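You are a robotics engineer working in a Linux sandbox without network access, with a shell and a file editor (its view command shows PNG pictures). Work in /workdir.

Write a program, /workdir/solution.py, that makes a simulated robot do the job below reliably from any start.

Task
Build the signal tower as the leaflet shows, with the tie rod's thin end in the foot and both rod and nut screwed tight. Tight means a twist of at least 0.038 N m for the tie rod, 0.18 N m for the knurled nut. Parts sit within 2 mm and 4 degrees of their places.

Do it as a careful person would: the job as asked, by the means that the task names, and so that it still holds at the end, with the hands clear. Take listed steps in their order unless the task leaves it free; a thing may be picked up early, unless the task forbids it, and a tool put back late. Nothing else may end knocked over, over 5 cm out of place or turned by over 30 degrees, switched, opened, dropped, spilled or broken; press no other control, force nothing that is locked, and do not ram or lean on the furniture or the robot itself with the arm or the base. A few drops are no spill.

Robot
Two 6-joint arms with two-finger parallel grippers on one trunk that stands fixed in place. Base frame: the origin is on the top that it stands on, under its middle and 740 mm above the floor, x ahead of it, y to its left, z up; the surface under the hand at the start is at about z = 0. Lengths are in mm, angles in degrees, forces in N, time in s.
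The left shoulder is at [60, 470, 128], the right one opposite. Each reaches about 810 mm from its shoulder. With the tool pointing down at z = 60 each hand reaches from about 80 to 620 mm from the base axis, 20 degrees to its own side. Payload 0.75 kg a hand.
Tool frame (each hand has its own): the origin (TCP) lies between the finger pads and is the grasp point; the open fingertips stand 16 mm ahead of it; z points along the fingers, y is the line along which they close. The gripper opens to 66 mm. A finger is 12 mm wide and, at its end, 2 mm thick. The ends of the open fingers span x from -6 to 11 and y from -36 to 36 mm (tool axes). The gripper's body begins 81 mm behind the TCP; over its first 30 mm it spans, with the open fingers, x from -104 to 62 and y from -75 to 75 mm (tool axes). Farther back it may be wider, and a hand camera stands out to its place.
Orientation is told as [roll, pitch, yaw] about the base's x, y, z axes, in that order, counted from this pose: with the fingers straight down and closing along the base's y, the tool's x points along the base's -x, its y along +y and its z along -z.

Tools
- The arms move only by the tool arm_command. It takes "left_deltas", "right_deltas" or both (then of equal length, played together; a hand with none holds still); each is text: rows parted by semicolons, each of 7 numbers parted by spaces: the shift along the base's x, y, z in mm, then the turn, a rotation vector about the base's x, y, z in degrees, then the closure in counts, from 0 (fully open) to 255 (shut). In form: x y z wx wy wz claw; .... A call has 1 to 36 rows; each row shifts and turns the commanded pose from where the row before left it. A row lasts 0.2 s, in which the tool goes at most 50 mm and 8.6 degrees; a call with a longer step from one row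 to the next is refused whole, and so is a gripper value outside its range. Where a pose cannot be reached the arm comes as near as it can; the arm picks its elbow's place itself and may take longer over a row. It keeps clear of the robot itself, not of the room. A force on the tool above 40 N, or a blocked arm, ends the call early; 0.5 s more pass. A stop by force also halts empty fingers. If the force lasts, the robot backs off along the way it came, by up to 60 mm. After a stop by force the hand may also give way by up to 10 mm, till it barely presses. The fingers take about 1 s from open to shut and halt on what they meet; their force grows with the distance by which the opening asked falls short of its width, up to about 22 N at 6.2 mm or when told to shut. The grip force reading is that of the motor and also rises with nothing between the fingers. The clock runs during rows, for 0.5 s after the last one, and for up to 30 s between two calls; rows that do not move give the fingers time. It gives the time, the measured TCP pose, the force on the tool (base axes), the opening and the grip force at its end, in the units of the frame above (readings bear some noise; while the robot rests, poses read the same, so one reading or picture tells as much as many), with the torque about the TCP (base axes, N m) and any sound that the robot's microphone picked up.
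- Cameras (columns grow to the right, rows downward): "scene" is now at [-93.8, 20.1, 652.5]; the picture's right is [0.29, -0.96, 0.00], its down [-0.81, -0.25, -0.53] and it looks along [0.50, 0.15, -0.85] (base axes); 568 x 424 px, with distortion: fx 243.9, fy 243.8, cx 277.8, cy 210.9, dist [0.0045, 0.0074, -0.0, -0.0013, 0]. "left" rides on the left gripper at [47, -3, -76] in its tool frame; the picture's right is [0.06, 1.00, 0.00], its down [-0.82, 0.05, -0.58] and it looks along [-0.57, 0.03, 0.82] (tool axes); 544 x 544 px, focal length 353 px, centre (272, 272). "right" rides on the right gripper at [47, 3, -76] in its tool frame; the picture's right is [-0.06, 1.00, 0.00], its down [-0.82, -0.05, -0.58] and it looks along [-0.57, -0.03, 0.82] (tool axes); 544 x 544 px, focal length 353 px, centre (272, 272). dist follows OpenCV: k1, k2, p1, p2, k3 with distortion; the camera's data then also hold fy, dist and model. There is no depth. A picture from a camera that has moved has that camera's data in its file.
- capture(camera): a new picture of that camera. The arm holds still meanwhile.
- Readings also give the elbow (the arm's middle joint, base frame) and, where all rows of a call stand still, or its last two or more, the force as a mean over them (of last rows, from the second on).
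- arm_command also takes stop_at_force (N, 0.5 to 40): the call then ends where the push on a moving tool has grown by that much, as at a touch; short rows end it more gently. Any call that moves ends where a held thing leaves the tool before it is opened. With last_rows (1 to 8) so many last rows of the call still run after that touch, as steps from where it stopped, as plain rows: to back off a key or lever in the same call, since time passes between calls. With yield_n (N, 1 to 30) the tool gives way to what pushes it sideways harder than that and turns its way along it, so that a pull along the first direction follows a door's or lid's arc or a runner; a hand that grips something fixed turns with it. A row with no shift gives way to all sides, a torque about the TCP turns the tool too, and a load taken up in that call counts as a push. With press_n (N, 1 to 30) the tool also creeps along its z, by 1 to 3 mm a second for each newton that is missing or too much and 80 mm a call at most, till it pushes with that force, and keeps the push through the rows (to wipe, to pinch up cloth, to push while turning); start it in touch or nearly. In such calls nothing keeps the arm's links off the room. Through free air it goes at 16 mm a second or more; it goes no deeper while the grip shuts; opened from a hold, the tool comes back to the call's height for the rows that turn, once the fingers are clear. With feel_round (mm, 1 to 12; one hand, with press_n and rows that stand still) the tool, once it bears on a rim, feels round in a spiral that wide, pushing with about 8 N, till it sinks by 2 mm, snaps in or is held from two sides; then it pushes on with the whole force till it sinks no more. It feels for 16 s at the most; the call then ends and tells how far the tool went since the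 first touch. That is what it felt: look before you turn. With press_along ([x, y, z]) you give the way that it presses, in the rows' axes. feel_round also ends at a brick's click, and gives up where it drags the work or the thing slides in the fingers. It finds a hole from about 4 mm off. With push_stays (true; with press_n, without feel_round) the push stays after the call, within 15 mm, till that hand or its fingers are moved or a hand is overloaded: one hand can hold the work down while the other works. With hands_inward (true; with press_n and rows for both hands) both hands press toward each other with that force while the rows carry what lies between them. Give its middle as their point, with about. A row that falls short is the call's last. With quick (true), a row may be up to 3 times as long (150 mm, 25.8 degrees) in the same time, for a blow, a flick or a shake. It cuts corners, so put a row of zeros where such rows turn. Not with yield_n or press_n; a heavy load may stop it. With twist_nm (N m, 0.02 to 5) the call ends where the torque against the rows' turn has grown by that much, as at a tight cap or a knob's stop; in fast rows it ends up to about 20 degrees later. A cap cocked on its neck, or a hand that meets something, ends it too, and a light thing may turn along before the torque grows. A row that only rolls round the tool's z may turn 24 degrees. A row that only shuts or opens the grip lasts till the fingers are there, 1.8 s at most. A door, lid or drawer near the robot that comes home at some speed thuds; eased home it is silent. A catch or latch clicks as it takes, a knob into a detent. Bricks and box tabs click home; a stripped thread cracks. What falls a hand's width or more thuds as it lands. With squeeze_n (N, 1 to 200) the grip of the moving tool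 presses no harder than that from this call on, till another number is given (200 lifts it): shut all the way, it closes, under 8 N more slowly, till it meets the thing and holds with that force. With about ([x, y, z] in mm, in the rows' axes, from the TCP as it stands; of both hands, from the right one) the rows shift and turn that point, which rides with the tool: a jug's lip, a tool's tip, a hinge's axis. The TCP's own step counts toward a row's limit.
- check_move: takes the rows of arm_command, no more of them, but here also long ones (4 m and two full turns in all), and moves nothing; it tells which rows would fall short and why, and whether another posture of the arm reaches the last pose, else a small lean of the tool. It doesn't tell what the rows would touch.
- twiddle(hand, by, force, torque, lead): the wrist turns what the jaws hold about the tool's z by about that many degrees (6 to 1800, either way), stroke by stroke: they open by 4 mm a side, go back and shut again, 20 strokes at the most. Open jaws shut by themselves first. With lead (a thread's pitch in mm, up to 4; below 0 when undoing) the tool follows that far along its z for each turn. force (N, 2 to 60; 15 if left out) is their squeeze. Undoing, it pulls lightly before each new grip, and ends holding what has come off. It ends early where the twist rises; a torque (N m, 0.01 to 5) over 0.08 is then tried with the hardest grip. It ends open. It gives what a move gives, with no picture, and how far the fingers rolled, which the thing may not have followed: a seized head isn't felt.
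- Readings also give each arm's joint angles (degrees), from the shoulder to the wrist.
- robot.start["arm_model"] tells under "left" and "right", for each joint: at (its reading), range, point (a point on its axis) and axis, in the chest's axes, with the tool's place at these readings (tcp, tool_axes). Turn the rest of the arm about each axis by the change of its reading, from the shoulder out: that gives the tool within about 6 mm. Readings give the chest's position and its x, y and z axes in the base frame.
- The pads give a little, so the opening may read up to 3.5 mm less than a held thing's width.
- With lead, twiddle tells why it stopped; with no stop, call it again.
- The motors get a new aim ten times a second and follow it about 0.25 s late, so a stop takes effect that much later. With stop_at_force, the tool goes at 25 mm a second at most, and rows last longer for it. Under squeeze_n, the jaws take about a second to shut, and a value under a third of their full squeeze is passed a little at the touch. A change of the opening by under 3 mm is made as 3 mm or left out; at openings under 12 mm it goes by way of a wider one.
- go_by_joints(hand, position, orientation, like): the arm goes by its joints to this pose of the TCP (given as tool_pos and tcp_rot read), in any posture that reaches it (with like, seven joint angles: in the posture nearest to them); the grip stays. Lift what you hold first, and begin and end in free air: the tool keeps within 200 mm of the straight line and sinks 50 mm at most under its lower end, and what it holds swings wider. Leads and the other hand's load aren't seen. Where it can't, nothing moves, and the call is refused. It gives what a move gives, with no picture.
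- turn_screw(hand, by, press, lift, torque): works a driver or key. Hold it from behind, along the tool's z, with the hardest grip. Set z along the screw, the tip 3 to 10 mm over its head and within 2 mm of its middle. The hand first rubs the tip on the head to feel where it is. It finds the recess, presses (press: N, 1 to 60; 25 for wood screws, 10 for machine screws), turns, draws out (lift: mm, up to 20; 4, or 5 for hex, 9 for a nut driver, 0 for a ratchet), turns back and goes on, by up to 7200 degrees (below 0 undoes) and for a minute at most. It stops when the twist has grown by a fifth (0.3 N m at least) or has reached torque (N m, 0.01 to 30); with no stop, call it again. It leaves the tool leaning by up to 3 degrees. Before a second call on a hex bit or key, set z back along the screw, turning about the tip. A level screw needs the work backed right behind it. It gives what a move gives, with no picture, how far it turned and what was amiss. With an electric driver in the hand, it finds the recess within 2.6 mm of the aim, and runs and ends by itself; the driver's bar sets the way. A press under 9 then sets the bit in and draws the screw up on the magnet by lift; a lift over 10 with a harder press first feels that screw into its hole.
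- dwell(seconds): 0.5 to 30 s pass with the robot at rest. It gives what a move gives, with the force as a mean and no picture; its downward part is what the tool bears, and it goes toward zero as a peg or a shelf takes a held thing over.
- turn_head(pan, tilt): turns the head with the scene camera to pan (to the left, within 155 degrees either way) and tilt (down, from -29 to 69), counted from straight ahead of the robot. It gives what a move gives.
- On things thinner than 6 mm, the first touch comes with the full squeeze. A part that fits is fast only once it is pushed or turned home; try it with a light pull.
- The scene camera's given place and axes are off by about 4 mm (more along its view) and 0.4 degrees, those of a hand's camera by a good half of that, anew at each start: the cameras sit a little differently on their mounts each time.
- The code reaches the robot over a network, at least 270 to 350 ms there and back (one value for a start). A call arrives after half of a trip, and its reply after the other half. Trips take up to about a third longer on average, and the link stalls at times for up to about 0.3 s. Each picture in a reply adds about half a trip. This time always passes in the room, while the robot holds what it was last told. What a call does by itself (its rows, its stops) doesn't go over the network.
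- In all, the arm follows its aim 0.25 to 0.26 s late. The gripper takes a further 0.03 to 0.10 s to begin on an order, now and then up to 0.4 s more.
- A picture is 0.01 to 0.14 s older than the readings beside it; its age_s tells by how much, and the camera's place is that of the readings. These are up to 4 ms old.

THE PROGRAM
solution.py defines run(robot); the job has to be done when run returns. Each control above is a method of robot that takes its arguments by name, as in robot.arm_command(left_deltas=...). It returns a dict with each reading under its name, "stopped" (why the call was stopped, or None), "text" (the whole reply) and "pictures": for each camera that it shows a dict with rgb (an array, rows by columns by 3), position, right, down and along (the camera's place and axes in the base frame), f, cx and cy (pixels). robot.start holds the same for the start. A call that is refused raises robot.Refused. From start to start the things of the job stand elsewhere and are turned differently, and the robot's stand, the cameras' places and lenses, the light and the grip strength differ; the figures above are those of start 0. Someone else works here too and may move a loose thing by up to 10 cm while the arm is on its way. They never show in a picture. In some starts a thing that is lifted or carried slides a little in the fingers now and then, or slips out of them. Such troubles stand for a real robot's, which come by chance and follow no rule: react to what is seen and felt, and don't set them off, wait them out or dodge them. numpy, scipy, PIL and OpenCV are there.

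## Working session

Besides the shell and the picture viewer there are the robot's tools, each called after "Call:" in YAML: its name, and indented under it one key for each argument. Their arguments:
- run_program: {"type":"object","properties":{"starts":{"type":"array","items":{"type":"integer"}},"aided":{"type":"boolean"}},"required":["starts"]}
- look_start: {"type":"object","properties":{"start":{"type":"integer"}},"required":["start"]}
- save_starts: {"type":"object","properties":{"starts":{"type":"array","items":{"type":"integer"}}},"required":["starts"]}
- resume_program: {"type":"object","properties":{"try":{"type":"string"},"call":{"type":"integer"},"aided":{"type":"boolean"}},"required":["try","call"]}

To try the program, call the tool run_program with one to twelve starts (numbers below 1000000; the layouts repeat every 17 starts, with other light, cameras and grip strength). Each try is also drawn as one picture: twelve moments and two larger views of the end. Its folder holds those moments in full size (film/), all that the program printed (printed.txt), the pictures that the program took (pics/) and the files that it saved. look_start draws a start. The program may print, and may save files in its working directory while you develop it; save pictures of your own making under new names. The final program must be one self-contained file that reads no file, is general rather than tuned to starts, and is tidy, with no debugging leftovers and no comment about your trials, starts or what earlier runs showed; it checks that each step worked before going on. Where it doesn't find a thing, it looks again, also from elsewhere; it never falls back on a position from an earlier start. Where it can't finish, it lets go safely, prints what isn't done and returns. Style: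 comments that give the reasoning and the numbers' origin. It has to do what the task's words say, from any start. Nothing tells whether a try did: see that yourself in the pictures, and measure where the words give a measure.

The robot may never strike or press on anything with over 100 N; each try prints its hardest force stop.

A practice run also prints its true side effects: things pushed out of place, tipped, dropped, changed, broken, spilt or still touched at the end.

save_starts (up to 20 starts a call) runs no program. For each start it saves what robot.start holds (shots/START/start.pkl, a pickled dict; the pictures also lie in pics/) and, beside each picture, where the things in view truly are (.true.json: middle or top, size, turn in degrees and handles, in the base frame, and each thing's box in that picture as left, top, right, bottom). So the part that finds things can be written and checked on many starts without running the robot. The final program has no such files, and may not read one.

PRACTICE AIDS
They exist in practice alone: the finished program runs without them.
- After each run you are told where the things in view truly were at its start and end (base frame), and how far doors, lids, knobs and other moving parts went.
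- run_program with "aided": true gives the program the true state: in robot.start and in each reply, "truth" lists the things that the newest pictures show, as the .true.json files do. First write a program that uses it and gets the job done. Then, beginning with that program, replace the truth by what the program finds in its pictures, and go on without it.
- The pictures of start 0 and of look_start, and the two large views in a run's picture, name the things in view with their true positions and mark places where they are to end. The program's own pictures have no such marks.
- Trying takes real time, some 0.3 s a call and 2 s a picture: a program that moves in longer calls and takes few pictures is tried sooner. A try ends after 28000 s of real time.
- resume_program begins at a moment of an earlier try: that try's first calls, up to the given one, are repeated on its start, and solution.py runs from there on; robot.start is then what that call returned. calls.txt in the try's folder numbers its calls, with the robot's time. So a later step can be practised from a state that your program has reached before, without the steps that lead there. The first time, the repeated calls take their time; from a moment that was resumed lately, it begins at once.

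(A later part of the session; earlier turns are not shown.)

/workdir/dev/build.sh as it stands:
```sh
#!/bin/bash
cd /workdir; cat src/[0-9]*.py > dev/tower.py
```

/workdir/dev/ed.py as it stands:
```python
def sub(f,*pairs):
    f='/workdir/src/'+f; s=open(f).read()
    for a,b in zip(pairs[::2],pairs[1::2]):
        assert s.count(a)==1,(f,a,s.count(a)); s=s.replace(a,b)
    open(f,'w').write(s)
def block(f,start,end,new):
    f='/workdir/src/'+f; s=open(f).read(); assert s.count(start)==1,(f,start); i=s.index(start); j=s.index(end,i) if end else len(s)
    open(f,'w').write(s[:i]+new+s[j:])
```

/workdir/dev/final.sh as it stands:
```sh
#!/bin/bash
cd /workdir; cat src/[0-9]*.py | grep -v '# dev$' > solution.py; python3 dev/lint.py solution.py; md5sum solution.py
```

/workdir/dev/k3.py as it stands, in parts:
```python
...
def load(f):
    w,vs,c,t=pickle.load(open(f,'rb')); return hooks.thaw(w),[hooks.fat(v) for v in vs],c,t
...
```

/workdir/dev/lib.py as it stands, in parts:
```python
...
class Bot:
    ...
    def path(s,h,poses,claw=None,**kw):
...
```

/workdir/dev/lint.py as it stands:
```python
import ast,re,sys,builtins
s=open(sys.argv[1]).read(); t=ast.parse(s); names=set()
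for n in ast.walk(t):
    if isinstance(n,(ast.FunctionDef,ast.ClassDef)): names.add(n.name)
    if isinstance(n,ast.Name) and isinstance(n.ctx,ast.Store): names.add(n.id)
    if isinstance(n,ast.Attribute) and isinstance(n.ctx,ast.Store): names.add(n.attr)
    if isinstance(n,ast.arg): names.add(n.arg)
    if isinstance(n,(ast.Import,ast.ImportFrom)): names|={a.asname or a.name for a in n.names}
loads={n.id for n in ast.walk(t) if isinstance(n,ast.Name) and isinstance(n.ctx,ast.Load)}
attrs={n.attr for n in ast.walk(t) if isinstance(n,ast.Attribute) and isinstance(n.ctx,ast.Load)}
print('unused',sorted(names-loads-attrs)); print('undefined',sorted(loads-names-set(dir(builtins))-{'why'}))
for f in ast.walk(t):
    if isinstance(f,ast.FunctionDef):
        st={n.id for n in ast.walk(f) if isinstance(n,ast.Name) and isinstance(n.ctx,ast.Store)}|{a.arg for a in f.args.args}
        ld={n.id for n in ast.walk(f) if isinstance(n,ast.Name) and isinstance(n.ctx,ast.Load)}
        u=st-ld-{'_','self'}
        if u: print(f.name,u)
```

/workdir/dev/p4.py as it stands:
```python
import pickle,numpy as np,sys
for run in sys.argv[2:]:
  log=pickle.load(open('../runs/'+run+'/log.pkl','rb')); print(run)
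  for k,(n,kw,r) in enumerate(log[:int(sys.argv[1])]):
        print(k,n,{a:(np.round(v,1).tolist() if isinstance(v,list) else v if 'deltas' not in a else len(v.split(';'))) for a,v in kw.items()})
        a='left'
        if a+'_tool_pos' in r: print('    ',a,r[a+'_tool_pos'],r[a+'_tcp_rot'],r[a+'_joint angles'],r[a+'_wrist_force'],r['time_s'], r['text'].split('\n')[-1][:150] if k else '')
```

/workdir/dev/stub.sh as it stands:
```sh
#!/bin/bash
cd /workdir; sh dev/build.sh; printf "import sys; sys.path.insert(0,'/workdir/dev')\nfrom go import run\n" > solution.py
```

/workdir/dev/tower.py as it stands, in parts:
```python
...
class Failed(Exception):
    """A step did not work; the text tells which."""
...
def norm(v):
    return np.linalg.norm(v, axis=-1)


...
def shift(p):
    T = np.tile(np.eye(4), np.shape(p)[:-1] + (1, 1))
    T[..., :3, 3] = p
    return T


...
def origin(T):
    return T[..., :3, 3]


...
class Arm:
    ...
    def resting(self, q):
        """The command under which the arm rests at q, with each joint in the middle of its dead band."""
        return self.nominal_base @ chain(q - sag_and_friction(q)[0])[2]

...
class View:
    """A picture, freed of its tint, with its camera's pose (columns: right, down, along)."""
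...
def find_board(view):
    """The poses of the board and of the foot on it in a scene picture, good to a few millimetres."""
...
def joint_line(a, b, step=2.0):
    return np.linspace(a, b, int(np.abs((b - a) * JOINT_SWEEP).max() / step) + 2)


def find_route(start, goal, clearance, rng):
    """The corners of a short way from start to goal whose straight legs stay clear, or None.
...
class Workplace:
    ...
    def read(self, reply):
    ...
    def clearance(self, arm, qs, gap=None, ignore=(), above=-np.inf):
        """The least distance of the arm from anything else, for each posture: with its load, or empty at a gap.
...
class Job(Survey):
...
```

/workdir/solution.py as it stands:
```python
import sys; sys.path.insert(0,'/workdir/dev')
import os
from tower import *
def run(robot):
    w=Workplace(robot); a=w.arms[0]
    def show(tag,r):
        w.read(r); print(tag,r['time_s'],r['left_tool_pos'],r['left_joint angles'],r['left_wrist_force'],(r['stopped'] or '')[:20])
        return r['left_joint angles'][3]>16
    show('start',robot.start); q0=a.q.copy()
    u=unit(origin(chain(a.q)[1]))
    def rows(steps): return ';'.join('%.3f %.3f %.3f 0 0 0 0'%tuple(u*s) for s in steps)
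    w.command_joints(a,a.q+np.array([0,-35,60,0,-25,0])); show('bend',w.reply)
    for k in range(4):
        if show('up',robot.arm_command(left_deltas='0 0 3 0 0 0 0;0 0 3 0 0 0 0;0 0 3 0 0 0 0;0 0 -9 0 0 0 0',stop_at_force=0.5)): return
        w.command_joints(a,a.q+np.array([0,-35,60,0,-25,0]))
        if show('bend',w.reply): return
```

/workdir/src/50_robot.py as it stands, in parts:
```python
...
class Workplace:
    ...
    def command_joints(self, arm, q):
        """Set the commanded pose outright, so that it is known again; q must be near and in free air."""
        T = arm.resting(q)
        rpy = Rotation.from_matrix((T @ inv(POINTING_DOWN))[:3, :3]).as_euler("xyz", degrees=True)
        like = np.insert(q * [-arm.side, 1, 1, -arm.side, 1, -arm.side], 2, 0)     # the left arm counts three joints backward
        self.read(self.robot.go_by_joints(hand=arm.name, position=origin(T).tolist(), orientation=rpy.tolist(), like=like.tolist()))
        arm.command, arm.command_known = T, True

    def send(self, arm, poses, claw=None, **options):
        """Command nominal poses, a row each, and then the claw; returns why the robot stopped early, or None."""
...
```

Call:
run_program:
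  starts: [27]
  aided: true

```text
start 27: the program ran to its end; ended at 7 s after 3 calls; force stops 0; side effects: none; picture: runs/058_start27/film.png
truly, at the start (base frame, mm): buzzer middle [55.0, -220.0, 22.0], turned 26.0 degrees; white lamp tier middle [324.0, 30.0, 26.0], turned -46.0 degrees; blue lamp tier middle [264.0, -75.0, 26.0], turned 101.0 degrees; green lamp tier middle [53.0, 136.0, 21.0], turned -146.0 degrees; orange lamp tier middle [289.0, 333.0, 26.0], turned -77.0 degrees; red lamp tier middle [15.0, 227.0, 17.0], turned -113.0 degrees; tower cover middle [75.0, -103.0, 19.0], turned -23.0 degrees; tie rod middle [316.0, -158.0, 25.0], turned 0.0 degrees; knurled nut middle [234.0, -331.0, 8.0], turned 75.0 degrees; signal tower leaflet middle [473.0, -31.0, 133.0], turned -90.0 degrees; tower kit board middle [210.0, 20.0, 13.0], turned -90.0 degrees; tower foot middle [165.0, 20.0, 36.0], turned -90.0 degrees
truly, at the end (base frame, mm): buzzer middle [55.0, -220.0, 22.0], turned 26.0 degrees; white lamp tier middle [324.0, 30.0, 26.0], turned -46.0 degrees; blue lamp tier middle [264.0, -75.0, 26.0], turned 101.0 degrees; green lamp tier middle [53.0, 136.0, 21.0], turned -146.0 degrees; orange lamp tier middle [289.0, 333.0, 26.0], turned -77.0 degrees; red lamp tier middle [15.0, 227.0, 17.0], turned -113.0 degrees; tower cover middle [75.0, -103.0, 19.0], turned -23.0 degrees; tie rod middle [316.0, -158.0, 25.0], turned 0.0 degrees; knurled nut middle [234.0, -331.0, 8.0], turned 75.0 degrees; tower kit board middle [210.0, 20.0, 13.0], turned -90.0 degrees; tower foot middle [165.0, 20.0, 36.0], turned -90.0 degrees; signal tower leaflet middle [473.0, -31.0, 133.0], turned -90.0 degrees
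start 0.0 [350.8, 34.5, 225.7] [56.3, 49.7, 0.0, 10.7, 0.0, 120.9, 55.8] [0.1, -0.1, 0.0] 
bend 2.2 [345.3, 43.1, 239.8] [56.3, 52.3, 0.0, 2.1, 0.0, 126.8, 55.8] [3.3, -4.5, 4.5] 
up 4.5 [346.0, 41.9, 236.4] [56.3, 51.7, 0.0, 4.0, 0.0, 125.8, 55.8] [0.3, -2.9, 1.4] stopped in row 4 (le
bend 7.1 [285.1, 133.9, 223.5] [56.2, 9.8, 0.0, 78.4, -0.1, 93.2, 55.8] [2.9, -3.9, 0.7]
```

```bash
cd /workdir; python3 - <<'E'
import sys; sys.path.insert(0,'dev')
from ed import sub, block
block('50_robot.py','    def travel(self, arm, q):','        route = find_route(',
'''    def bend_elbow(self, arm):
        """Draw a stretched arm in by some 80 mm: rows might bend its elbow (straight at 11 degrees) the wrong way.

        Going by joints gets it right after a stop, and the joints' own friction gives one on a small move up and down.
        """
        for _ in range(5):
            if self.reply[arm.name + "_joint angles"][3] > 16:
                return
            arm.command = arm.resting(arm.q)
            self.send(arm, shift(Z * np.array([[4], [8], [4], [0]])) @ arm.command, stop_at_force=0.5)
            self.command_joints(arm, arm.q + np.array([0, -35, 60, 0, -25, 0]))
        raise Failed(f"the {arm.name} arm stays stretched")

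    def travel(self, arm, q):
        """Go to a posture through free air.

        Over a long way the robot's command drifts from the sum of the rows, so it is set anew at the end.
        """
        if np.isnan(q).any():
            raise Failed(f"the {arm.name} arm does not reach")
        self.bend_elbow(arm)
        if not arm.command_known:
            self.command_joints(arm, arm.q)
''')
E
sh dev/stub.sh
```

```text
(no output)
```

Call:
run_program:
  starts: [27,113,29]
  aided: true

```text
start 27: the program ran to its end; ended at 15 s after 9 calls; force stops 0; side effects: none; picture: runs/059_start27/film.png
truly, at the start (base frame, mm): buzzer middle [55.0, -220.0, 22.0], turned 26.0 degrees; white lamp tier middle [324.0, 30.0, 26.0], turned -46.0 degrees; blue lamp tier middle [264.0, -75.0, 26.0], turned 101.0 degrees; green lamp tier middle [53.0, 136.0, 21.0], turned -146.0 degrees; orange lamp tier middle [289.0, 333.0, 26.0], turned -77.0 degrees; red lamp tier middle [15.0, 227.0, 17.0], turned -113.0 degrees; tower cover middle [75.0, -103.0, 19.0], turned -23.0 degrees; tie rod middle [316.0, -158.0, 25.0], turned 0.0 degrees; knurled nut middle [234.0, -331.0, 8.0], turned 75.0 degrees; signal tower leaflet middle [473.0, -31.0, 133.0], turned -90.0 degrees; tower kit board middle [210.0, 20.0, 13.0], turned -90.0 degrees; tower foot middle [165.0, 20.0, 36.0], turned -90.0 degrees
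truly, at the end (base frame, mm): buzzer middle [55.0, -220.0, 22.0], turned 26.0 degrees; white lamp tier middle [324.0, 30.0, 26.0], turned -46.0 degrees; blue lamp tier middle [264.0, -75.0, 26.0], turned 101.0 degrees; green lamp tier middle [53.0, 136.0, 21.0], turned -146.0 degrees; orange lamp tier middle [289.0, 333.0, 26.0], turned -77.0 degrees; red lamp tier middle [15.0, 227.0, 17.0], turned -113.0 degrees; tower cover middle [75.0, -103.0, 19.0], turned -23.0 degrees; tie rod middle [316.0, -158.0, 25.0], turned 0.0 degrees; knurled nut middle [234.0, -331.0, 8.0], turned 75.0 degrees
FAILED Stop()

start 113: the program ran to its end; ended at 14 s after 9 calls; force stops 0; side effects: none; picture: runs/059_start113/film.png
truly, at the start (base frame, mm): buzzer middle [189.0, -280.0, 26.0], turned -32.0 degrees; white lamp tier middle [325.0, 188.0, 26.0], turned -174.0 degrees; blue lamp tier middle [362.0, -169.0, 26.0], turned 76.0 degrees; green lamp tier middle [198.0, 194.0, 26.0], turned -47.0 degrees; orange lamp tier middle [288.0, 307.0, 21.0], turned 12.0 degrees; red lamp tier middle [241.0, 100.0, 26.0], turned -113.0 degrees; tower cover middle [161.0, 94.0, 16.0], turned -111.0 degrees; tie rod middle [416.0, -208.0, 25.0], turned 0.0 degrees; knurled nut middle [268.0, -338.0, 17.0], turned -119.0 degrees; tower foot middle [265.0, -30.0, 36.0], turned -90.0 degrees; tower kit board middle [310.0, -30.0, 13.0], turned -90.0 degrees; signal tower leaflet middle [567.0, -30.0, 133.0], turned -90.0 degrees
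truly, at the end (base frame, mm): buzzer middle [189.0, -280.0, 26.0], turned -32.0 degrees; white lamp tier middle [325.0, 188.0, 26.0], turned -174.0 degrees; blue lamp tier middle [362.0, -169.0, 26.0], turned 76.0 degrees; green lamp tier middle [198.0, 194.0, 26.0], turned -47.0 degrees; orange lamp tier middle [288.0, 307.0, 21.0], turned 12.0 degrees; red lamp tier middle [241.0, 100.0, 26.0], turned -113.0 degrees; tower cover middle [161.0, 94.0, 16.0], turned -111.0 degrees; tie rod middle [416.0, -208.0, 25.0], turned 0.0 degrees; knurled nut middle [268.0, -338.0, 17.0], turned -119.0 degrees
FAILED Stop()

start 29: the program ran to its end; ended at 14 s after 9 calls; force stops 0; side effects: none; picture: runs/059_start29/film.png
truly, at the start (base frame, mm): buzzer middle [106.0, -265.0, 26.0], turned 112.0 degrees; white lamp tier middle [335.0, 104.0, 26.0], turned 82.0 degrees; blue lamp tier middle [237.0, -105.0, 26.0], turned 59.0 degrees; green lamp tier middle [92.0, 240.0, 26.0], turned 12.0 degrees; orange lamp tier middle [222.0, 245.0, 26.0], turned 42.0 degrees; red lamp tier middle [80.0, 162.0, 26.0], turned -111.0 degrees; tower cover middle [154.0, -82.0, 19.0], turned -167.0 degrees; tie rod middle [316.0, -158.0, 25.0], turned 0.0 degrees; knurled nut middle [203.0, -226.0, 17.0], turned -54.0 degrees; tower kit board middle [210.0, 20.0, 13.0], turned -90.0 degrees; tower foot middle [165.0, 20.0, 36.0], turned -90.0 degrees; signal tower leaflet middle [483.0, 8.0, 133.0], turned -90.0 degrees
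truly, at the end (base frame, mm): buzzer middle [106.0, -265.0, 26.0], turned 112.0 degrees; white lamp tier middle [335.0, 104.0, 26.0], turned 82.0 degrees; blue lamp tier middle [237.0, -105.0, 26.0], turned 59.0 degrees; green lamp tier middle [92.0, 240.0, 26.0], turned 12.0 degrees; orange lamp tier middle [222.0, 245.0, 26.0], turned 42.0 degrees; red lamp tier middle [80.0, 162.0, 26.0], turned -111.0 degrees; tower cover middle [154.0, -82.0, 19.0], turned -167.0 degrees; tie rod middle [316.0, -158.0, 25.0], turned 0.0 degrees; knurled nut middle [203.0, -226.0, 17.0], turned -54.0 degrees
FAILED Stop()
```

```bash
cd /workdir/dev; python3 p4.py 5 059_start27 059_start113 059_start29 | cut -c1-220
```

```text
059_start27
0 start {}
     left [350.8, 34.5, 225.7] [1.0, 0.7, -0.4] [56.3, 49.7, 0.0, 10.7, 0.0, 120.9, 55.8] [0.1, -0.1, 0.0] 0.0 
1 arm_command {'left_deltas': 4, 'stop_at_force': 0.5}
     left [352.2, 32.9, 215.1] [1.9, 1.2, -0.4] [56.3, 50.3, 0.0, 11.6, -0.1, 120.3, 55.8] [0.8, -0.7, -1.3] 1.5 stopped in row 2 (left hand): the force on the tool changed by as much as was asked; the commanded pose now
2 go_by_joints {'hand': 'left', 'position': [295.8, 117.5, 225.8], 'orientation': [0.5, 0.3, -0.5], 'like': [56.3, 14.3, 0.0, 73.7, -0.1, 94.3, 55.8]}
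     left [297.2, 115.6, 213.6] [2.1, 1.2, -0.4] [56.2, 15.0, 0.0, 73.0, -0.1, 94.5, 55.8] [2.7, -6.2, 1.5] 3.8 head pan, tilt: [3.8, 68.8]
3 arm_command {'left_deltas': 11}
     left [354.1, 443.9, 238.2] [-16.6, -10.8, 52.5] [5.0, -24.8, 0.0, 114.7, 0.1, 70.5, 55.8] [2.8, -0.6, 1.2] 7.0 head pan, tilt: [3.8, 68.8]
4 go_by_joints {'hand': 'left', 'position': [355.6, 444.1, 243.5], 'orientation': [-17.6, -11.6, 52.7], 'like': [5.0, -25.0, 0.0, 115.0, -0.0, 70.0, 55.9]}
     left [354.3, 444.8, 238.0] [-16.8, -10.9, 52.7] [4.8, -24.9, 0.0, 114.8, 0.3, 70.2, 55.7] [0.5, -0.1, -0.5] 8.1 head pan, tilt: [3.8, 68.8]
059_start113
0 start {}
     left [288.5, 25.5, 261.7] [1.6, 0.8, -0.4] [62.8, 45.1, 0.0, 11.7, 0.0, 124.9, 62.3] [0.3, -1.4, -1.1] 0.0 
1 arm_command {'left_deltas': 4, 'stop_at_force': 0.5}
     left [287.9, 26.7, 263.2] [1.6, 0.8, -0.4] [62.8, 44.9, 0.0, 11.9, 0.0, 125.1, 62.3] [0.2, 0.2, -0.4] 1.5 head pan, tilt: [8.4, 67.6]
2 go_by_joints {'hand': 'left', 'position': [240.7, 118.6, 262.2], 'orientation': [0.2, 0.1, -0.4], 'like': [62.8, 8.7, 0.0, 74.3, -0.0, 98.8, 62.4]}
     left [241.9, 116.0, 252.4] [1.6, 0.8, -0.3] [62.8, 9.2, 0.0, 73.7, 0.0, 98.9, 62.4] [3.1, -4.8, 1.8] 3.7 head pan, tilt: [8.4, 67.6]
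3 arm_command {'left_deltas': 11}
     left [354.2, 444.2, 238.0] [-17.5, -9.1, 58.9] [5.1, -24.9, 0.0, 114.7, -0.2, 70.4, 62.5] [3.3, -1.4, 2.3] 6.7 head pan, tilt: [8.4, 67.6]
4 go_by_joints {'hand': 'left', 'position': [355.6, 444.1, 243.5], 'orientation': [-18.8, -9.6, 59.0], 'like': [5.0, -25.0, 0.0, 115.0, -0.0, 70.0, 62.4]}
     left [354.0, 444.2, 237.8] [-17.6, -9.1, 58.9] [5.1, -24.9, 0.0, 114.8, -0.1, 70.4, 62.5] [0.4, -0.7, -0.3] 7.7 head pan, tilt: [8.4, 67.6]
059_start29
0 start {}
     left [288.0, -0.5, 225.9] [1.2, 0.6, -0.5] [64.1, 47.7, 0.0, 14.5, 0.1, 119.1, 63.6] [0.3, -0.9, 0.3] 0.0 
1 arm_command {'left_deltas': 4, 'stop_at_force': 0.5}
     left [287.9, -0.2, 223.0] [1.6, 0.8, -0.5] [64.1, 47.3, 0.0, 15.9, 0.1, 118.6, 63.6] [-1.2, 2.2, -1.5] 1.2 stopped in row 1 (left hand): the force on the tool changed by as much as was asked; the commanded pose now 
2 go_by_joints {'hand': 'left', 'position': [241.2, 96.2, 228.0], 'orientation': [0.2, 0.1, -0.5], 'like': [64.1, 12.2, 0.0, 76.2, 0.0, 93.4, 63.6]}
     left [243.3, 94.9, 215.9] [1.8, 0.9, -0.4] [63.9, 12.9, 0.0, 75.5, 0.0, 93.6, 63.5] [3.1, -4.9, 1.6] 3.4 head pan, tilt: [-9.9, 68.8]
3 arm_command {'left_deltas': 12}
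     left [354.2, 443.7, 239.3] [-18.1, -8.5, 60.4] [5.0, -25.0, 0.0, 114.6, 0.1, 70.5, 64.0] [3.0, -0.8, 2.3] 6.7 head pan, tilt: [-9.9, 68.8]
4 go_by_joints {'hand': 'left', 'position': [355.6, 444.1, 243.5], 'orientation': [-19.0, -9.2, 60.2], 'like': [5.0, -25.0, 0.0, 115.0, -0.0, 70.0, 63.6]}
     left [354.3, 443.9, 239.2] [-18.1, -8.6, 60.2] [5.0, -25.0, 0.0, 114.7, 0.1, 70.4, 63.8] [-0.4, 0.4, 0.1] 7.7 head pan, tilt: [-9.9, 68.8]
```

Call:
save_starts:
  starts: [2000,2001,2002,2003,2004,2005,2006,2007,2008,2009,2010,2011,2012,2013,2014,2015,2016,2017,2018,2019]

```text
shots/2000: start.pkl, pics/000_scene.true.json, pics/000_right.true.json, pics/000_left.true.json
shots/2001: start.pkl, pics/000_scene.true.json, pics/000_right.true.json, pics/000_left.true.json
shots/2002: start.pkl, pics/000_scene.true.json, pics/000_right.true.json, pics/000_left.true.json
shots/2003: start.pkl, pics/000_scene.true.json, pics/000_right.true.json, pics/000_left.true.json
shots/2004: start.pkl, pics/000_scene.true.json, pics/000_right.true.json, pics/000_left.true.json
shots/2005: start.pkl, pics/000_scene.true.json, pics/000_right.true.json, pics/000_left.true.json
shots/2006: start.pkl, pics/000_scene.true.json, pics/000_right.true.json, pics/000_left.true.json
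shots/2007: start.pkl, pics/000_scene.true.json, pics/000_right.true.json, pics/000_left.true.json
shots/2008: start.pkl, pics/000_scene.true.json, pics/000_right.true.json, pics/000_left.true.json
shots/2009: start.pkl, pics/000_scene.true.json, pics/000_right.true.json, pics/000_left.true.json
shots/2010: start.pkl, pics/000_scene.true.json, pics/000_right.true.json, pics/000_left.true.json
shots/2011: start.pkl, pics/000_scene.true.json, pics/000_right.true.json, pics/000_left.true.json
shots/2012: start.pkl, pics/000_scene.true.json, pics/000_right.true.json, pics/000_left.true.json
shots/2013: start.pkl, pics/000_scene.true.json, pics/000_right.true.json, pics/000_left.true.json
shots/2014: start.pkl, pics/000_scene.true.json, pics/000_right.true.json, pics/000_left.true.json
shots/2015: start.pkl, pics/000_scene.true.json, pics/000_right.true.json, pics/000_left.true.json
shots/2016: start.pkl, pics/000_scene.true.json, pics/000_right.true.json, pics/000_left.true.json
shots/2017: start.pkl, pics/000_scene.true.json, pics/000_right.true.json, pics/000_left.true.json
shots/2018: start.pkl, pics/000_scene.true.json, pics/000_right.true.json, pics/000_left.true.json
shots/2019: start.pkl, pics/000_scene.true.json, pics/000_right.true.json, pics/000_left.true.json
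```

Call:
save_starts:
  starts: [2020,2021,2022,2023,2024,2025,2026,2027,2028,2029,2030,2031,2032,2033,2034,2035,2036,2037,2038,2039]

```text
shots/2020: start.pkl, pics/000_scene.true.json, pics/000_right.true.json, pics/000_left.true.json
shots/2021: start.pkl, pics/000_scene.true.json, pics/000_right.true.json, pics/000_left.true.json
shots/2022: start.pkl, pics/000_scene.true.json, pics/000_right.true.json, pics/000_left.true.json
shots/2023: start.pkl, pics/000_scene.true.json, pics/000_right.true.json, pics/000_left.true.json
shots/2024: start.pkl, pics/000_scene.true.json, pics/000_right.true.json, pics/000_left.true.json
shots/2025: start.pkl, pics/000_scene.true.json, pics/000_right.true.json, pics/000_left.true.json
shots/2026: start.pkl, pics/000_scene.true.json, pics/000_right.true.json, pics/000_left.true.json
shots/2027: start.pkl, pics/000_scene.true.json, pics/000_right.true.json, pics/000_left.true.json
shots/2028: start.pkl, pics/000_scene.true.json, pics/000_right.true.json, pics/000_left.true.json
shots/2029: start.pkl, pics/000_scene.true.json, pics/000_right.true.json, pics/000_left.true.json
shots/2030: start.pkl, pics/000_scene.true.json, pics/000_right.true.json, pics/000_left.true.json
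shots/2031: start.pkl, pics/000_scene.true.json, pics/000_right.true.json, pics/000_left.true.json
shots/2032: start.pkl, pics/000_scene.true.json, pics/000_right.true.json, pics/000_left.true.json
shots/2033: start.pkl, pics/000_scene.true.json, pics/000_right.true.json, pics/000_left.true.json
shots/2034: start.pkl, pics/000_scene.true.json, pics/000_right.true.json, pics/000_left.true.json
shots/2035: start.pkl, pics/000_scene.true.json, pics/000_right.true.json, pics/000_left.true.json
shots/2036: start.pkl, pics/000_scene.true.json, pics/000_right.true.json, pics/000_left.true.json
shots/2037: start.pkl, pics/000_scene.true.json, pics/000_right.true.json, pics/000_left.true.json
shots/2038: start.pkl, pics/000_scene.true.json, pics/000_right.true.json, pics/000_left.true.json
shots/2039: start.pkl, pics/000_scene.true.json, pics/000_right.true.json, pics/000_left.true.json
```

Call:
save_starts:
  starts: [2040,2041,2042,2043,2044,2045,2046,2047,2048,2049,2050,2051,2052,2053,2054,2055,2056,2057,2058,2059]

```text
shots/2040: start.pkl, pics/000_scene.true.json, pics/000_right.true.json, pics/000_left.true.json
shots/2041: start.pkl, pics/000_scene.true.json, pics/000_right.true.json, pics/000_left.true.json
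shots/2042: start.pkl, pics/000_scene.true.json, pics/000_right.true.json, pics/000_left.true.json
shots/2043: start.pkl, pics/000_scene.true.json, pics/000_right.true.json, pics/000_left.true.json
shots/2044: start.pkl, pics/000_scene.true.json, pics/000_right.true.json, pics/000_left.true.json
shots/2045: start.pkl, pics/000_scene.true.json, pics/000_right.true.json, pics/000_left.true.json
shots/2046: start.pkl, pics/000_scene.true.json, pics/000_right.true.json, pics/000_left.true.json
shots/2047: start.pkl, pics/000_scene.true.json, pics/000_right.true.json, pics/000_left.true.json
shots/2048: start.pkl, pics/000_scene.true.json, pics/000_right.true.json, pics/000_left.true.json
shots/2049: start.pkl, pics/000_scene.true.json, pics/000_right.true.json, pics/000_left.true.json
shots/2050: start.pkl, pics/000_scene.true.json, pics/000_right.true.json, pics/000_left.true.json
shots/2051: start.pkl, pics/000_scene.true.json, pics/000_right.true.json, pics/000_left.true.json
shots/2052: start.pkl, pics/000_scene.true.json, pics/000_right.true.json, pics/000_left.true.json
shots/2053: start.pkl, pics/000_scene.true.json, pics/000_right.true.json, pics/000_left.true.json
shots/2054: start.pkl, pics/000_scene.true.json, pics/000_right.true.json, pics/000_left.true.json
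shots/2055: start.pkl, pics/000_scene.true.json, pics/000_right.true.json, pics/000_left.true.json
shots/2056: start.pkl, pics/000_scene.true.json, pics/000_right.true.json, pics/000_left.true.json
shots/2057: start.pkl, pics/000_scene.true.json, pics/000_right.true.json, pics/000_left.true.json
shots/2058: start.pkl, pics/000_scene.true.json, pics/000_right.true.json, pics/000_left.true.json
shots/2059: start.pkl, pics/000_scene.true.json, pics/000_right.true.json, pics/000_left.true.json
```

```bash
cd /workdir; ls shots/2000 shots/2000/pics; python3 -c "
import json; d=json.load(open('shots/2000/pics/000_scene.true.json')); print(str(d)[:700])"
```

```text
shots/2000:
pics
start.pkl

shots/2000/pics:
000_left.json
000_left.png
000_left.true.json
000_right.json
000_right.png
000_right.true.json
000_scene.json
000_scene.png
000_scene.true.json
{'time_s': 0.0, 'things': [{'name': 'buzzer', 'centre': [189.0, -280.0, 26.0], 'size': [50.0, 50.0, 33.0], 'yaw': -32.0, 'tilt': 0, 'foot_top_z': [9.0, 42.0], 'box': [337, 203, 356, 222]}, {'name': 'white lamp tier', 'centre': [325.0, 188.0, 26.0], 'size': [50.0, 50.0, 33.0], 'yaw': -174.0, 'tilt': 0, 'foot_top_z': [9.0, 42.0], 'box': [174, 192, 195, 211]}, {'name': 'blue lamp tier', 'centre': [362.0, -169.0, 26.0], 'size': [50.0, 50.0, 33.0], 'yaw': 76.0, 'tilt': 0, 'foot_top_z': [9.0, 42.0], 'box': [288, 164, 304, 182]}, {'name': 'green lamp tier', 'centre': [198.0, 194.0, 26.0], 'size': [50.0, 50.0, 33.0], 'yaw': -47.0, 'tilt': 0, 'foot_top_z': [9.0, 42.0], 'box': [173, 230, 194, 251]}, {
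```

```bash
cd /workdir; cat > dev/p5.py <<'E'
import sys; sys.path.insert(0,'dev')
import os; os.environ['OMP_NUM_THREADS']='1'
import glob,json,pickle,types,numpy as np
import hooks
from tower import *
class R:
    Refused=KeyError
out=[]
for d in sorted(glob.glob('shots/*'),key=lambda d:int(d[6:])):
    r=R(); r.start=pickle.load(open(d+'/start.pkl','rb')); T={x['name']:x for x in json.load(open(d+'/pics/000_scene.true.json'))['things']}
    w=Job(r); b,f,score=find_board(View(r.start['pictures']['scene'],w.casts['scene'])); w.room.board=b
    tb=T.get('tower kit board'); err=norm(origin(b)[:2]-tb['centre'][:2]) if tb else -1; yaw=np.degrees(np.arctan2(b[1,0],b[0,0]))
    line=[]; bad=err>15 or err<0 or abs(yaw)>3
    for arm in w.arms:
        q3=r.start[arm.name+'_joint angles'][3]
        if q3<=16: arm.q=arm.q+np.array([0,-35,60,0,-25,0])
        q=np.array([-5*arm.side,-25,115,0,70,np.clip(arm.q[5],-120,120)])
        route=find_route(arm.q,q,lambda qs:w.clearance(arm,qs,above=45),w.rng)
        c0=w.clearance(arm,arm.q[None],above=45)[0]
        least=-99
        if route is not None:
            qs=np.vstack([joint_line(a,c) for a,c in zip([arm.q]+route,route)])
            if tb: w.room.board=shift([*tb['centre'][:2],0])
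            least=w.clearance(arm,qs,above=45).min(); w.room.board=b
        line.append((q3,round(c0),route and len(route),round(least))); bad|=route is None or least<0 or q3<=16
        arm.q=q
    out.append((err,score))
    if bad: print(d,'err',round(err),'yaw',round(yaw,1),'score',round(score,2),line, r.start['head pan, tilt'])
o=np.array(out); print(len(o),np.percentile(o[:,0],[50,90,100]),np.percentile(o[:,1],[0,10,50]))
E
time python3 dev/p5.py
```

```text
shots/4 err -1 yaw -0.2 score 0.54 [(89.1, 62, 1, 62), (96.0, 85, 1, 85)] [-9.4, 68.8]
shots/14 err -1 yaw -0.2 score 0.5 [(99.3, 121, 1, 119), (80.9, 153, 1, 120)] [-10.8, 63.2]
shots/18 err -1 yaw -0.2 score 0.52 [(89.2, 68, 1, 68), (92.0, 83, 1, 83)] [-8.1, 68.8]
shots/20 err -1 yaw -0.0 score 0.51 [(99.4, 139, 1, 119), (81.7, 156, 1, 120)] [-0.1, 63.5]
shots/21 err -1 yaw -0.0 score 0.54 [(89.0, 61, 1, 61), (104.5, 113, 1, 91)] [3.4, 63.1]
shots/27 err 3 yaw 0.4 score 0.5 [(10.7, 111, 1, 66), (80.8, 119, 1, 89)] [3.8, 68.8]
shots/29 err 4 yaw 0.4 score 0.57 [(14.5, 158, 1, 68), (87.1, 132, 1, 93)] [-9.9, 68.8]
shots/2001 err 13 yaw 0.2 score 0.57 [(14.5, 115, 1, 67), (79.6, 152, 1, 95)] [-7.5, 64.4]
shots/2003 err -1 yaw 0.2 score 0.51 [(99.4, 127, 1, 119), (77.8, 171, 1, 109)] [-7.8, 53.4]
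shots/2007 err -1 yaw 0.2 score 0.45 [(99.4, 65, 1, 65), (78.5, 169, 1, 100)] [11.1, 62.3]
shots/2010 err -1 yaw -0.0 score 0.5 [(99.4, 61, 1, 61), (87.6, 147, 1, 89)] [11.9, 68.8]
shots/2020 err -1 yaw -0.2 score 0.44 [(99.3, 126, 1, 119), (85.0, 150, 1, 119)] [-14.0, 59.8]
shots/2024 err -1 yaw -0.4 score 0.53 [(89.4, 78, 1, 78), (98.3, 94, 1, 94)] [12.1, 68.8]
shots/2027 err -1 yaw 0.2 score 0.51 [(84.1, 64, 1, 64), (98.0, 121, 1, 89)] [-10.8, 68.7]
shots/2038 err 6 yaw 0.4 score 0.45 [(13.9, 157, 1, 104), (83.6, 112, 1, 115)] [-2.8, 68.4]
shots/2041 err -1 yaw 0.2 score 0.57 [(77.1, 65, 1, 65), (90.2, 132, 1, 100)] [6.0, 68.2]
shots/2058 err -1 yaw -0.0 score 0.54 [(99.4, 67, 1, 67), (88.5, 142, 1, 100)] [1.8, 68.8]
shots/2059 err 11 yaw -0.2 score 0.54 [(14.6, 156, 1, 70), (84.6, 96, 1, 86)] [-4.3, 63.5]
shots/20010 err -1 yaw 0.2 score 0.4 [(99.5, 61, 1, 61), (82.1, 124, 1, 100)] [-7.8, 58.4]
97 [ 5.   8.8 12.6] [0.3 0.4 0.5]
real	0m28.140s
user	0m27.048s
sys	0m1.091s
```

```bash
cd /workdir; echo '{}' > dev/faults.json; cp -r src dev/src_v3; sh dev/final.sh; wc solution.py; grep -n -i -E "trial|start [0-9]|run [0-9]|debug|dev\b|open\(|TODO|earlier" solution.py | cut -c1-170; awk 'length>135' solution.py | wc -l; python3 -c "import ast;ast.parse(open('solution.py').read())"
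```

```text
unused ['_', 'run']
undefined []
27dd72087396f16e3f24e9c88a0e9ee2  solution.py
  2002  13833 106076 solution.py
522:    trials = []
527:        trials.append((share, shift(view.on_plane(view.project(middle[None]) + offset, middle[2])[0] - middle) @ pose))
528:    trials.sort(key=lambda trial: -trial[0])
529:    return [fit_shape(shape, pose, [view], spread, (3, 2, 2)) for _, pose in trials[:tries]]
647:    trial = copy.copy(view)
649:        trial.pose = expected @ twist(x)
653:                seen, found, pixels, normals = trial.snap(points, np.cross(Z, outward), reach, kind)
655:                off = ((pixels - trial.project(points)) * normals).sum(1)
659:            points, tangents = FOOT.edges(foot, trial, 6)
660:            matches.append((points, *trial.snap(points, tangents, reach)))
751:def best_rest(name, view, point, board, earlier):
754:    earlier, a view or None, is asked as well: from two sides a lean or a flip shows best.
763:            if earlier:
764:                merits.append(merit(earlier, name, *fit_shape(shape, pose, [earlier], [1.5, 1.5, 1.5, 1.5], (4, 2, 2))))
772:def recognise(name, view, point, board, earlier=None):
774:    own, score, pose = best_rest(name, view, point, board, earlier)
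775:    if score > 0.4 and name in LOOKALIKES and best_rest(LOOKALIKES[name], view, point, board, earlier)[0] > own:
1947:        """One step of the leaflet, from wherever an earlier attempt has left it."""
2
```

Call:
run_program:
  starts: [3001,3002,3003,3004,3005,3006,3007,3008]

```text
start 3001: the program ran to its end; ended at 975 s after 559 calls; force stops 0; side effects: none; picture: runs/063_start3001/film.png
truly, at the start (base frame, mm): buzzer middle [146.0, -269.0, 26.0], turned 78.0 degrees; white lamp tier middle [274.0, 0.0, 26.0], turned -140.0 degrees; blue lamp tier middle [299.0, 94.0, 26.0], turned 52.0 degrees; green lamp tier middle [107.0, 308.0, 26.0], turned 74.0 degrees; orange lamp tier middle [301.0, 337.0, 26.0], turned 76.0 degrees; red lamp tier middle [93.0, 143.0, 26.0], turned 68.0 degrees; tower cover middle [98.0, -88.0, 19.0], turned 35.0 degrees; tie rod middle [316.0, -158.0, 25.0], turned 0.0 degrees; knurled nut middle [255.0, -261.0, 17.0], turned -27.0 degrees; signal tower leaflet middle [475.0, 38.0, 133.0], turned -91.0 degrees; tower foot middle [165.0, 20.0, 36.0], turned -90.0 degrees; tower kit board middle [210.0, 20.0, 13.0], turned -90.0 degrees
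truly, at the end (base frame, mm): buzzer middle [165.0, 21.0, 74.0], turned 42.0 degrees; white lamp tier middle [165.0, 21.0, 100.0], turned -130.0 degrees; blue lamp tier middle [165.0, 20.0, 127.0], turned 48.0 degrees; green lamp tier middle [165.0, 20.0, 154.0], turned 153.0 degrees; orange lamp tier middle [165.0, 20.0, 181.0], turned 84.0 degrees; red lamp tier middle [165.0, 21.0, 208.0], turned 121.0 degrees; tower cover middle [165.0, 21.0, 228.0], turned -6.0 degrees; tie rod middle [165.0, 20.0, 150.0], turned -165.0 degrees; knurled nut middle [165.0, 21.0, 246.0], turned -17.0 degrees
The tower is built.
The rod took a twist of 0.086 N m.
The nut took a twist of 0.264 N m.

start 3002: the program ran to its end; ended at 1048 s after 564 calls; force stops 0; side effects: none; picture: runs/063_start3002/film.png
truly, at the start (base frame, mm): buzzer middle [55.0, -220.0, 22.0], turned 26.0 degrees; white lamp tier middle [324.0, 30.0, 26.0], turned -46.0 degrees; blue lamp tier middle [264.0, -75.0, 26.0], turned 101.0 degrees; green lamp tier middle [53.0, 136.0, 21.0], turned -146.0 degrees; orange lamp tier middle [289.0, 333.0, 26.0], turned -77.0 degrees; red lamp tier middle [15.0, 227.0, 17.0], turned -113.0 degrees; tower cover middle [75.0, -103.0, 19.0], turned -23.0 degrees; tie rod middle [316.0, -158.0, 25.0], turned 0.0 degrees; knurled nut middle [234.0, -331.0, 8.0], turned 75.0 degrees; signal tower leaflet middle [473.0, -31.0, 133.0], turned -90.0 degrees; tower kit board middle [210.0, 20.0, 13.0], turned -90.0 degrees; tower foot middle [165.0, 20.0, 36.0], turned -90.0 degrees
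truly, at the end (base frame, mm): buzzer middle [165.0, 20.0, 74.0], turned -36.0 degrees; white lamp tier middle [164.0, 20.0, 100.0], turned -56.0 degrees; blue lamp tier middle [164.0, 20.0, 127.0], turned 92.0 degrees; green lamp tier middle [164.0, 19.0, 154.0], turned -82.0 degrees; orange lamp tier middle [164.0, 19.0, 181.0], turned -69.0 degrees; red lamp tier middle [164.0, 20.0, 208.0], turned -25.0 degrees; tower cover middle [163.0, 20.0, 228.0], turned -69.0 degrees; tie rod middle [164.0, 20.0, 150.0], turned 171.0 degrees; knurled nut middle [164.0, 20.0, 246.0], turned -154.0 degrees
The tower is built.
The rod took a twist of 0.082 N m.
The nut took a twist of 0.263 N m.

start 3003: the program ran to its end; ended at 1127 s after 646 calls; force stops 0; side effects: none; picture: runs/063_start3003/film.png
truly, at the start (base frame, mm): buzzer middle [189.0, -280.0, 26.0], turned -32.0 degrees; white lamp tier middle [325.0, 188.0, 26.0], turned -174.0 degrees; blue lamp tier middle [362.0, -169.0, 26.0], turned 76.0 degrees; green lamp tier middle [198.0, 194.0, 26.0], turned -47.0 degrees; orange lamp tier middle [288.0, 307.0, 21.0], turned 12.0 degrees; red lamp tier middle [241.0, 100.0, 26.0], turned -113.0 degrees; tower cover middle [161.0, 95.0, 16.0], turned -111.0 degrees; tie rod middle [416.0, -208.0, 25.0], turned 0.0 degrees; knurled nut middle [268.0, -338.0, 17.0], turned -119.0 degrees; tower foot middle [265.0, -30.0, 36.0], turned -90.0 degrees; tower kit board middle [310.0, -30.0, 13.0], turned -90.0 degrees; signal tower leaflet middle [567.0, -30.0, 133.0], turned -90.0 degrees
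truly, at the end (base frame, mm): buzzer middle [267.0, -32.0, 74.0], turned 86.0 degrees; white lamp tier middle [267.0, -32.0, 100.0], turned -179.0 degrees; blue lamp tier middle [267.0, -32.0, 127.0], turned 95.0 degrees; green lamp tier middle [267.0, -32.0, 154.0], turned 4.0 degrees; orange lamp tier middle [266.0, -31.0, 181.0], turned -109.0 degrees; red lamp tier middle [266.0, -31.0, 208.0], turned -94.0 degrees; tower cover middle [266.0, -31.0, 228.0], turned -58.0 degrees; tie rod middle [266.0, -32.0, 150.0], turned -177.0 degrees; knurled nut middle [266.0, -32.0, 246.0], turned 159.0 degrees
Trying again: the orange did not go down the rod.
Trying again: the tower was not seen.
Trying again: the orange has to be taken anew.
The tower is built.
The rod took a twist of 0.091 N m.
The nut took a twist of 0.248 N m.

start 3004: the program ran to its end; ended at 986 s after 551 calls; force stops 0; side effects: none; picture: runs/063_start3004/film.png
truly, at the start (base frame, mm): buzzer middle [106.0, -265.0, 26.0], turned 112.0 degrees; white lamp tier middle [335.0, 104.0, 26.0], turned 82.0 degrees; blue lamp tier middle [237.0, -105.0, 26.0], turned 59.0 degrees; green lamp tier middle [92.0, 240.0, 26.0], turned 12.0 degrees; orange lamp tier middle [222.0, 245.0, 26.0], turned 42.0 degrees; red lamp tier middle [80.0, 162.0, 26.0], turned -111.0 degrees; tower cover middle [154.0, -82.0, 19.0], turned -167.0 degrees; tie rod middle [316.0, -158.0, 25.0], turned 0.0 degrees; knurled nut middle [203.0, -226.0, 17.0], turned -54.0 degrees; signal tower leaflet middle [483.0, 8.0, 133.0], turned -90.0 degrees; tower kit board middle [210.0, 20.0, 13.0], turned -90.0 degrees; tower foot middle [165.0, 20.0, 36.0], turned -90.0 degrees
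truly, at the end (base frame, mm): buzzer middle [165.0, 20.0, 74.0], turned 51.0 degrees; white lamp tier middle [165.0, 20.0, 100.0], turned 47.0 degrees; blue lamp tier middle [164.0, 20.0, 127.0], turned 64.0 degrees; green lamp tier middle [164.0, 20.0, 154.0], turned 46.0 degrees; orange lamp tier middle [165.0, 20.0, 181.0], turned 55.0 degrees; red lamp tier middle [165.0, 20.0, 208.0], turned -63.0 degrees; tower cover middle [164.0, 20.0, 228.0], turned 171.0 degrees; tie rod middle [165.0, 20.0, 150.0], turned -166.0 degrees; knurled nut middle [165.0, 20.0, 246.0], turned -144.0 degrees
The tower is built.
The rod took a twist of 0.071 N m.
The nut took a twist of 0.257 N m.

start 3005: the program ran to its end; ended at 933 s after 528 calls; force stops 0; side effects: none; picture: runs/063_start3005/film.png
truly, at the start (base frame, mm): buzzer middle [230.0, -215.0, 26.0], turned 27.0 degrees; white lamp tier middle [378.0, 37.0, 26.0], turned -14.0 degrees; blue lamp tier middle [397.0, 161.0, 26.0], turned -101.0 degrees; green lamp tier middle [214.0, 352.0, 26.0], turned -52.0 degrees; orange lamp tier middle [416.0, 345.0, 26.0], turned -49.0 degrees; red lamp tier middle [197.0, 246.0, 26.0], turned -105.0 degrees; tower cover middle [178.0, -83.0, 19.0], turned -103.0 degrees; tie rod middle [416.0, -108.0, 25.0], turned 0.0 degrees; knurled nut middle [296.0, -226.0, 17.0], turned 116.0 degrees; tower foot middle [265.0, 70.0, 36.0], turned -90.0 degrees; tower kit board middle [310.0, 70.0, 13.0], turned -90.0 degrees; signal tower leaflet middle [572.0, 77.0, 133.0], turned -91.0 degrees
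truly, at the end (base frame, mm): buzzer middle [265.0, 71.0, 74.0], turned -34.0 degrees; white lamp tier middle [265.0, 70.0, 100.0], turned -10.0 degrees; blue lamp tier middle [265.0, 70.0, 127.0], turned -127.0 degrees; green lamp tier middle [265.0, 70.0, 154.0], turned 46.0 degrees; orange lamp tier middle [265.0, 70.0, 181.0], turned -75.0 degrees; red lamp tier middle [265.0, 70.0, 208.0], turned -63.0 degrees; tower cover middle [265.0, 70.0, 228.0], turned -136.0 degrees; tie rod middle [265.0, 70.0, 150.0], turned 174.0 degrees; knurled nut middle [265.0, 70.0, 246.0], turned -167.0 degrees; tower foot middle [265.0, 70.0, 36.0], turned -91.0 degrees; tower kit board middle [310.0, 70.0, 13.0], turned -90.0 degrees; signal tower leaflet middle [572.0, 77.0, 133.0], turned -91.0 degrees
The tower is built.
The rod took a twist of 0.098 N m.
The nut took a twist of 0.241 N m.

start 3006: the program ran to its end; ended at 950 s after 543 calls; force stops 0; side effects: none; picture: runs/063_start3006/film.png
truly, at the start (base frame, mm): buzzer middle [239.0, -361.0, 23.0], turned 11.0 degrees; white lamp tier middle [370.0, 56.0, 26.0], turned -153.0 degrees; blue lamp tier middle [324.0, -198.0, 26.0], turned -7.0 degrees; green lamp tier middle [197.0, 243.0, 26.0], turned -19.0 degrees; orange lamp tier middle [386.0, 222.0, 26.0], turned -61.0 degrees; red lamp tier middle [189.0, 102.0, 26.0], turned -77.0 degrees; tower cover middle [163.0, -162.0, 16.0], turned 115.0 degrees; tie rod middle [416.0, -208.0, 25.0], turned 0.0 degrees; knurled nut middle [359.0, -262.0, 17.0], turned 8.0 degrees; tower foot middle [265.0, -30.0, 36.0], turned -90.0 degrees; tower kit board middle [310.0, -30.0, 13.0], turned -90.0 degrees; signal tower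 leaflet middle [568.0, -18.0, 133.0], turned -92.0 degrees
truly, at the end (base frame, mm): buzzer middle [265.0, -30.0, 74.0], turned 147.0 degrees; white lamp tier middle [265.0, -30.0, 100.0], turned -130.0 degrees; blue lamp tier middle [265.0, -30.0, 127.0], turned -19.0 degrees; green lamp tier middle [265.0, -30.0, 154.0], turned 33.0 degrees; orange lamp tier middle [265.0, -30.0, 181.0], turned -78.0 degrees; red lamp tier middle [265.0, -30.0, 208.0], turned -41.0 degrees; tower cover middle [265.0, -30.0, 228.0], turned 43.0 degrees; tie rod middle [265.0, -30.0, 150.0], turned 75.0 degrees; knurled nut middle [265.0, -30.0, 246.0], turned 65.0 degrees
The tower is built.
The rod took a twist of 0.103 N m.
The nut took a twist of 0.246 N m.

start 3007: the program ran to its end; ended at 1017 s after 580 calls; force stops 0; side effects: none; picture: runs/063_start3007/film.png
truly, at the start (base frame, mm): buzzer middle [216.0, -331.0, 26.0], turned 19.0 degrees; white lamp tier middle [362.0, 111.0, 26.0], turned -166.0 degrees; blue lamp tier middle [408.0, -40.0, 26.0], turned 7.0 degrees; green lamp tier middle [93.0, 150.0, 17.0], turned 28.0 degrees; orange lamp tier middle [253.0, 250.0, 26.0], turned -115.0 degrees; red lamp tier middle [198.0, 92.0, 26.0], turned 87.0 degrees; tower cover middle [67.0, -167.0, 10.0], turned 158.0 degrees; tie rod middle [416.0, -208.0, 25.0], turned 0.0 degrees; knurled nut middle [274.0, -261.0, 17.0], turned 84.0 degrees; tower foot middle [265.0, -30.0, 36.0], turned -90.0 degrees; tower kit board middle [310.0, -30.0, 13.0], turned -90.0 degrees; signal tower leaflet middle [575.0, -30.0, 133.0], turned -90.0 degrees
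truly, at the end (base frame, mm): buzzer middle [267.0, -33.0, 74.0], turned 166.0 degrees; white lamp tier middle [266.0, -33.0, 100.0], turned -175.0 degrees; blue lamp tier middle [267.0, -33.0, 127.0], turned -11.0 degrees; green lamp tier middle [267.0, -33.0, 154.0], turned 59.0 degrees; orange lamp tier middle [267.0, -33.0, 181.0], turned -65.0 degrees; red lamp tier middle [267.0, -33.0, 208.0], turned 122.0 degrees; tower cover middle [267.0, -33.0, 228.0], turned 179.0 degrees; tie rod middle [267.0, -32.0, 150.0], turned -170.0 degrees; knurled nut middle [267.0, -32.0, 246.0], turned -43.0 degrees
The tower is built.
The rod took a twist of 0.060 N m.
The nut took a twist of 0.250 N m.

start 3008: the program ran to its end; ended at 942 s after 531 calls; force stops 0; side effects: none; picture: runs/063_start3008/film.png
truly, at the start (base frame, mm): buzzer middle [156.0, -216.0, 22.0], turned 105.0 degrees; white lamp tier middle [427.0, 116.0, 26.0], turned -171.0 degrees; blue lamp tier middle [310.0, -118.0, 26.0], turned -19.0 degrees; green lamp tier middle [213.0, 404.0, 22.0], turned 64.0 degrees; orange lamp tier middle [319.0, 336.0, 26.0], turned 73.0 degrees; red lamp tier middle [156.0, 223.0, 22.0], turned -108.0 degrees; tower cover middle [182.0, -68.0, 19.0], turned -96.0 degrees; tie rod middle [416.0, -108.0, 25.0], turned 0.0 degrees; knurled nut middle [305.0, -262.0, 11.0], turned 76.0 degrees; tower foot middle [265.0, 70.0, 36.0], turned -90.0 degrees; tower kit board middle [310.0, 70.0, 13.0], turned -90.0 degrees; signal tower leaflet middle [571.0, 69.0, 133.0], turned -90.0 degrees
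truly, at the end (base frame, mm): buzzer middle [265.0, 70.0, 74.0], turned 49.0 degrees; white lamp tier middle [265.0, 70.0, 100.0], turned 179.0 degrees; blue lamp tier middle [265.0, 71.0, 127.0], turned -33.0 degrees; green lamp tier middle [265.0, 70.0, 154.0], turned -91.0 degrees; orange lamp tier middle [265.0, 70.0, 181.0], turned 12.0 degrees; red lamp tier middle [265.0, 70.0, 208.0], turned -9.0 degrees; tower cover middle [264.0, 70.0, 228.0], turned -129.0 degrees; tie rod middle [265.0, 70.0, 150.0], turned -170.0 degrees; knurled nut middle [265.0, 70.0, 246.0], turned 166.0 degrees; tower foot middle [265.0, 70.0, 36.0], turned -90.0 degrees; tower kit board middle [310.0, 70.0, 13.0], turned -90.0 degrees
The tower is built.
The rod took a twist of 0.100 N m.
The nut took a twist of 0.245 N m.
```

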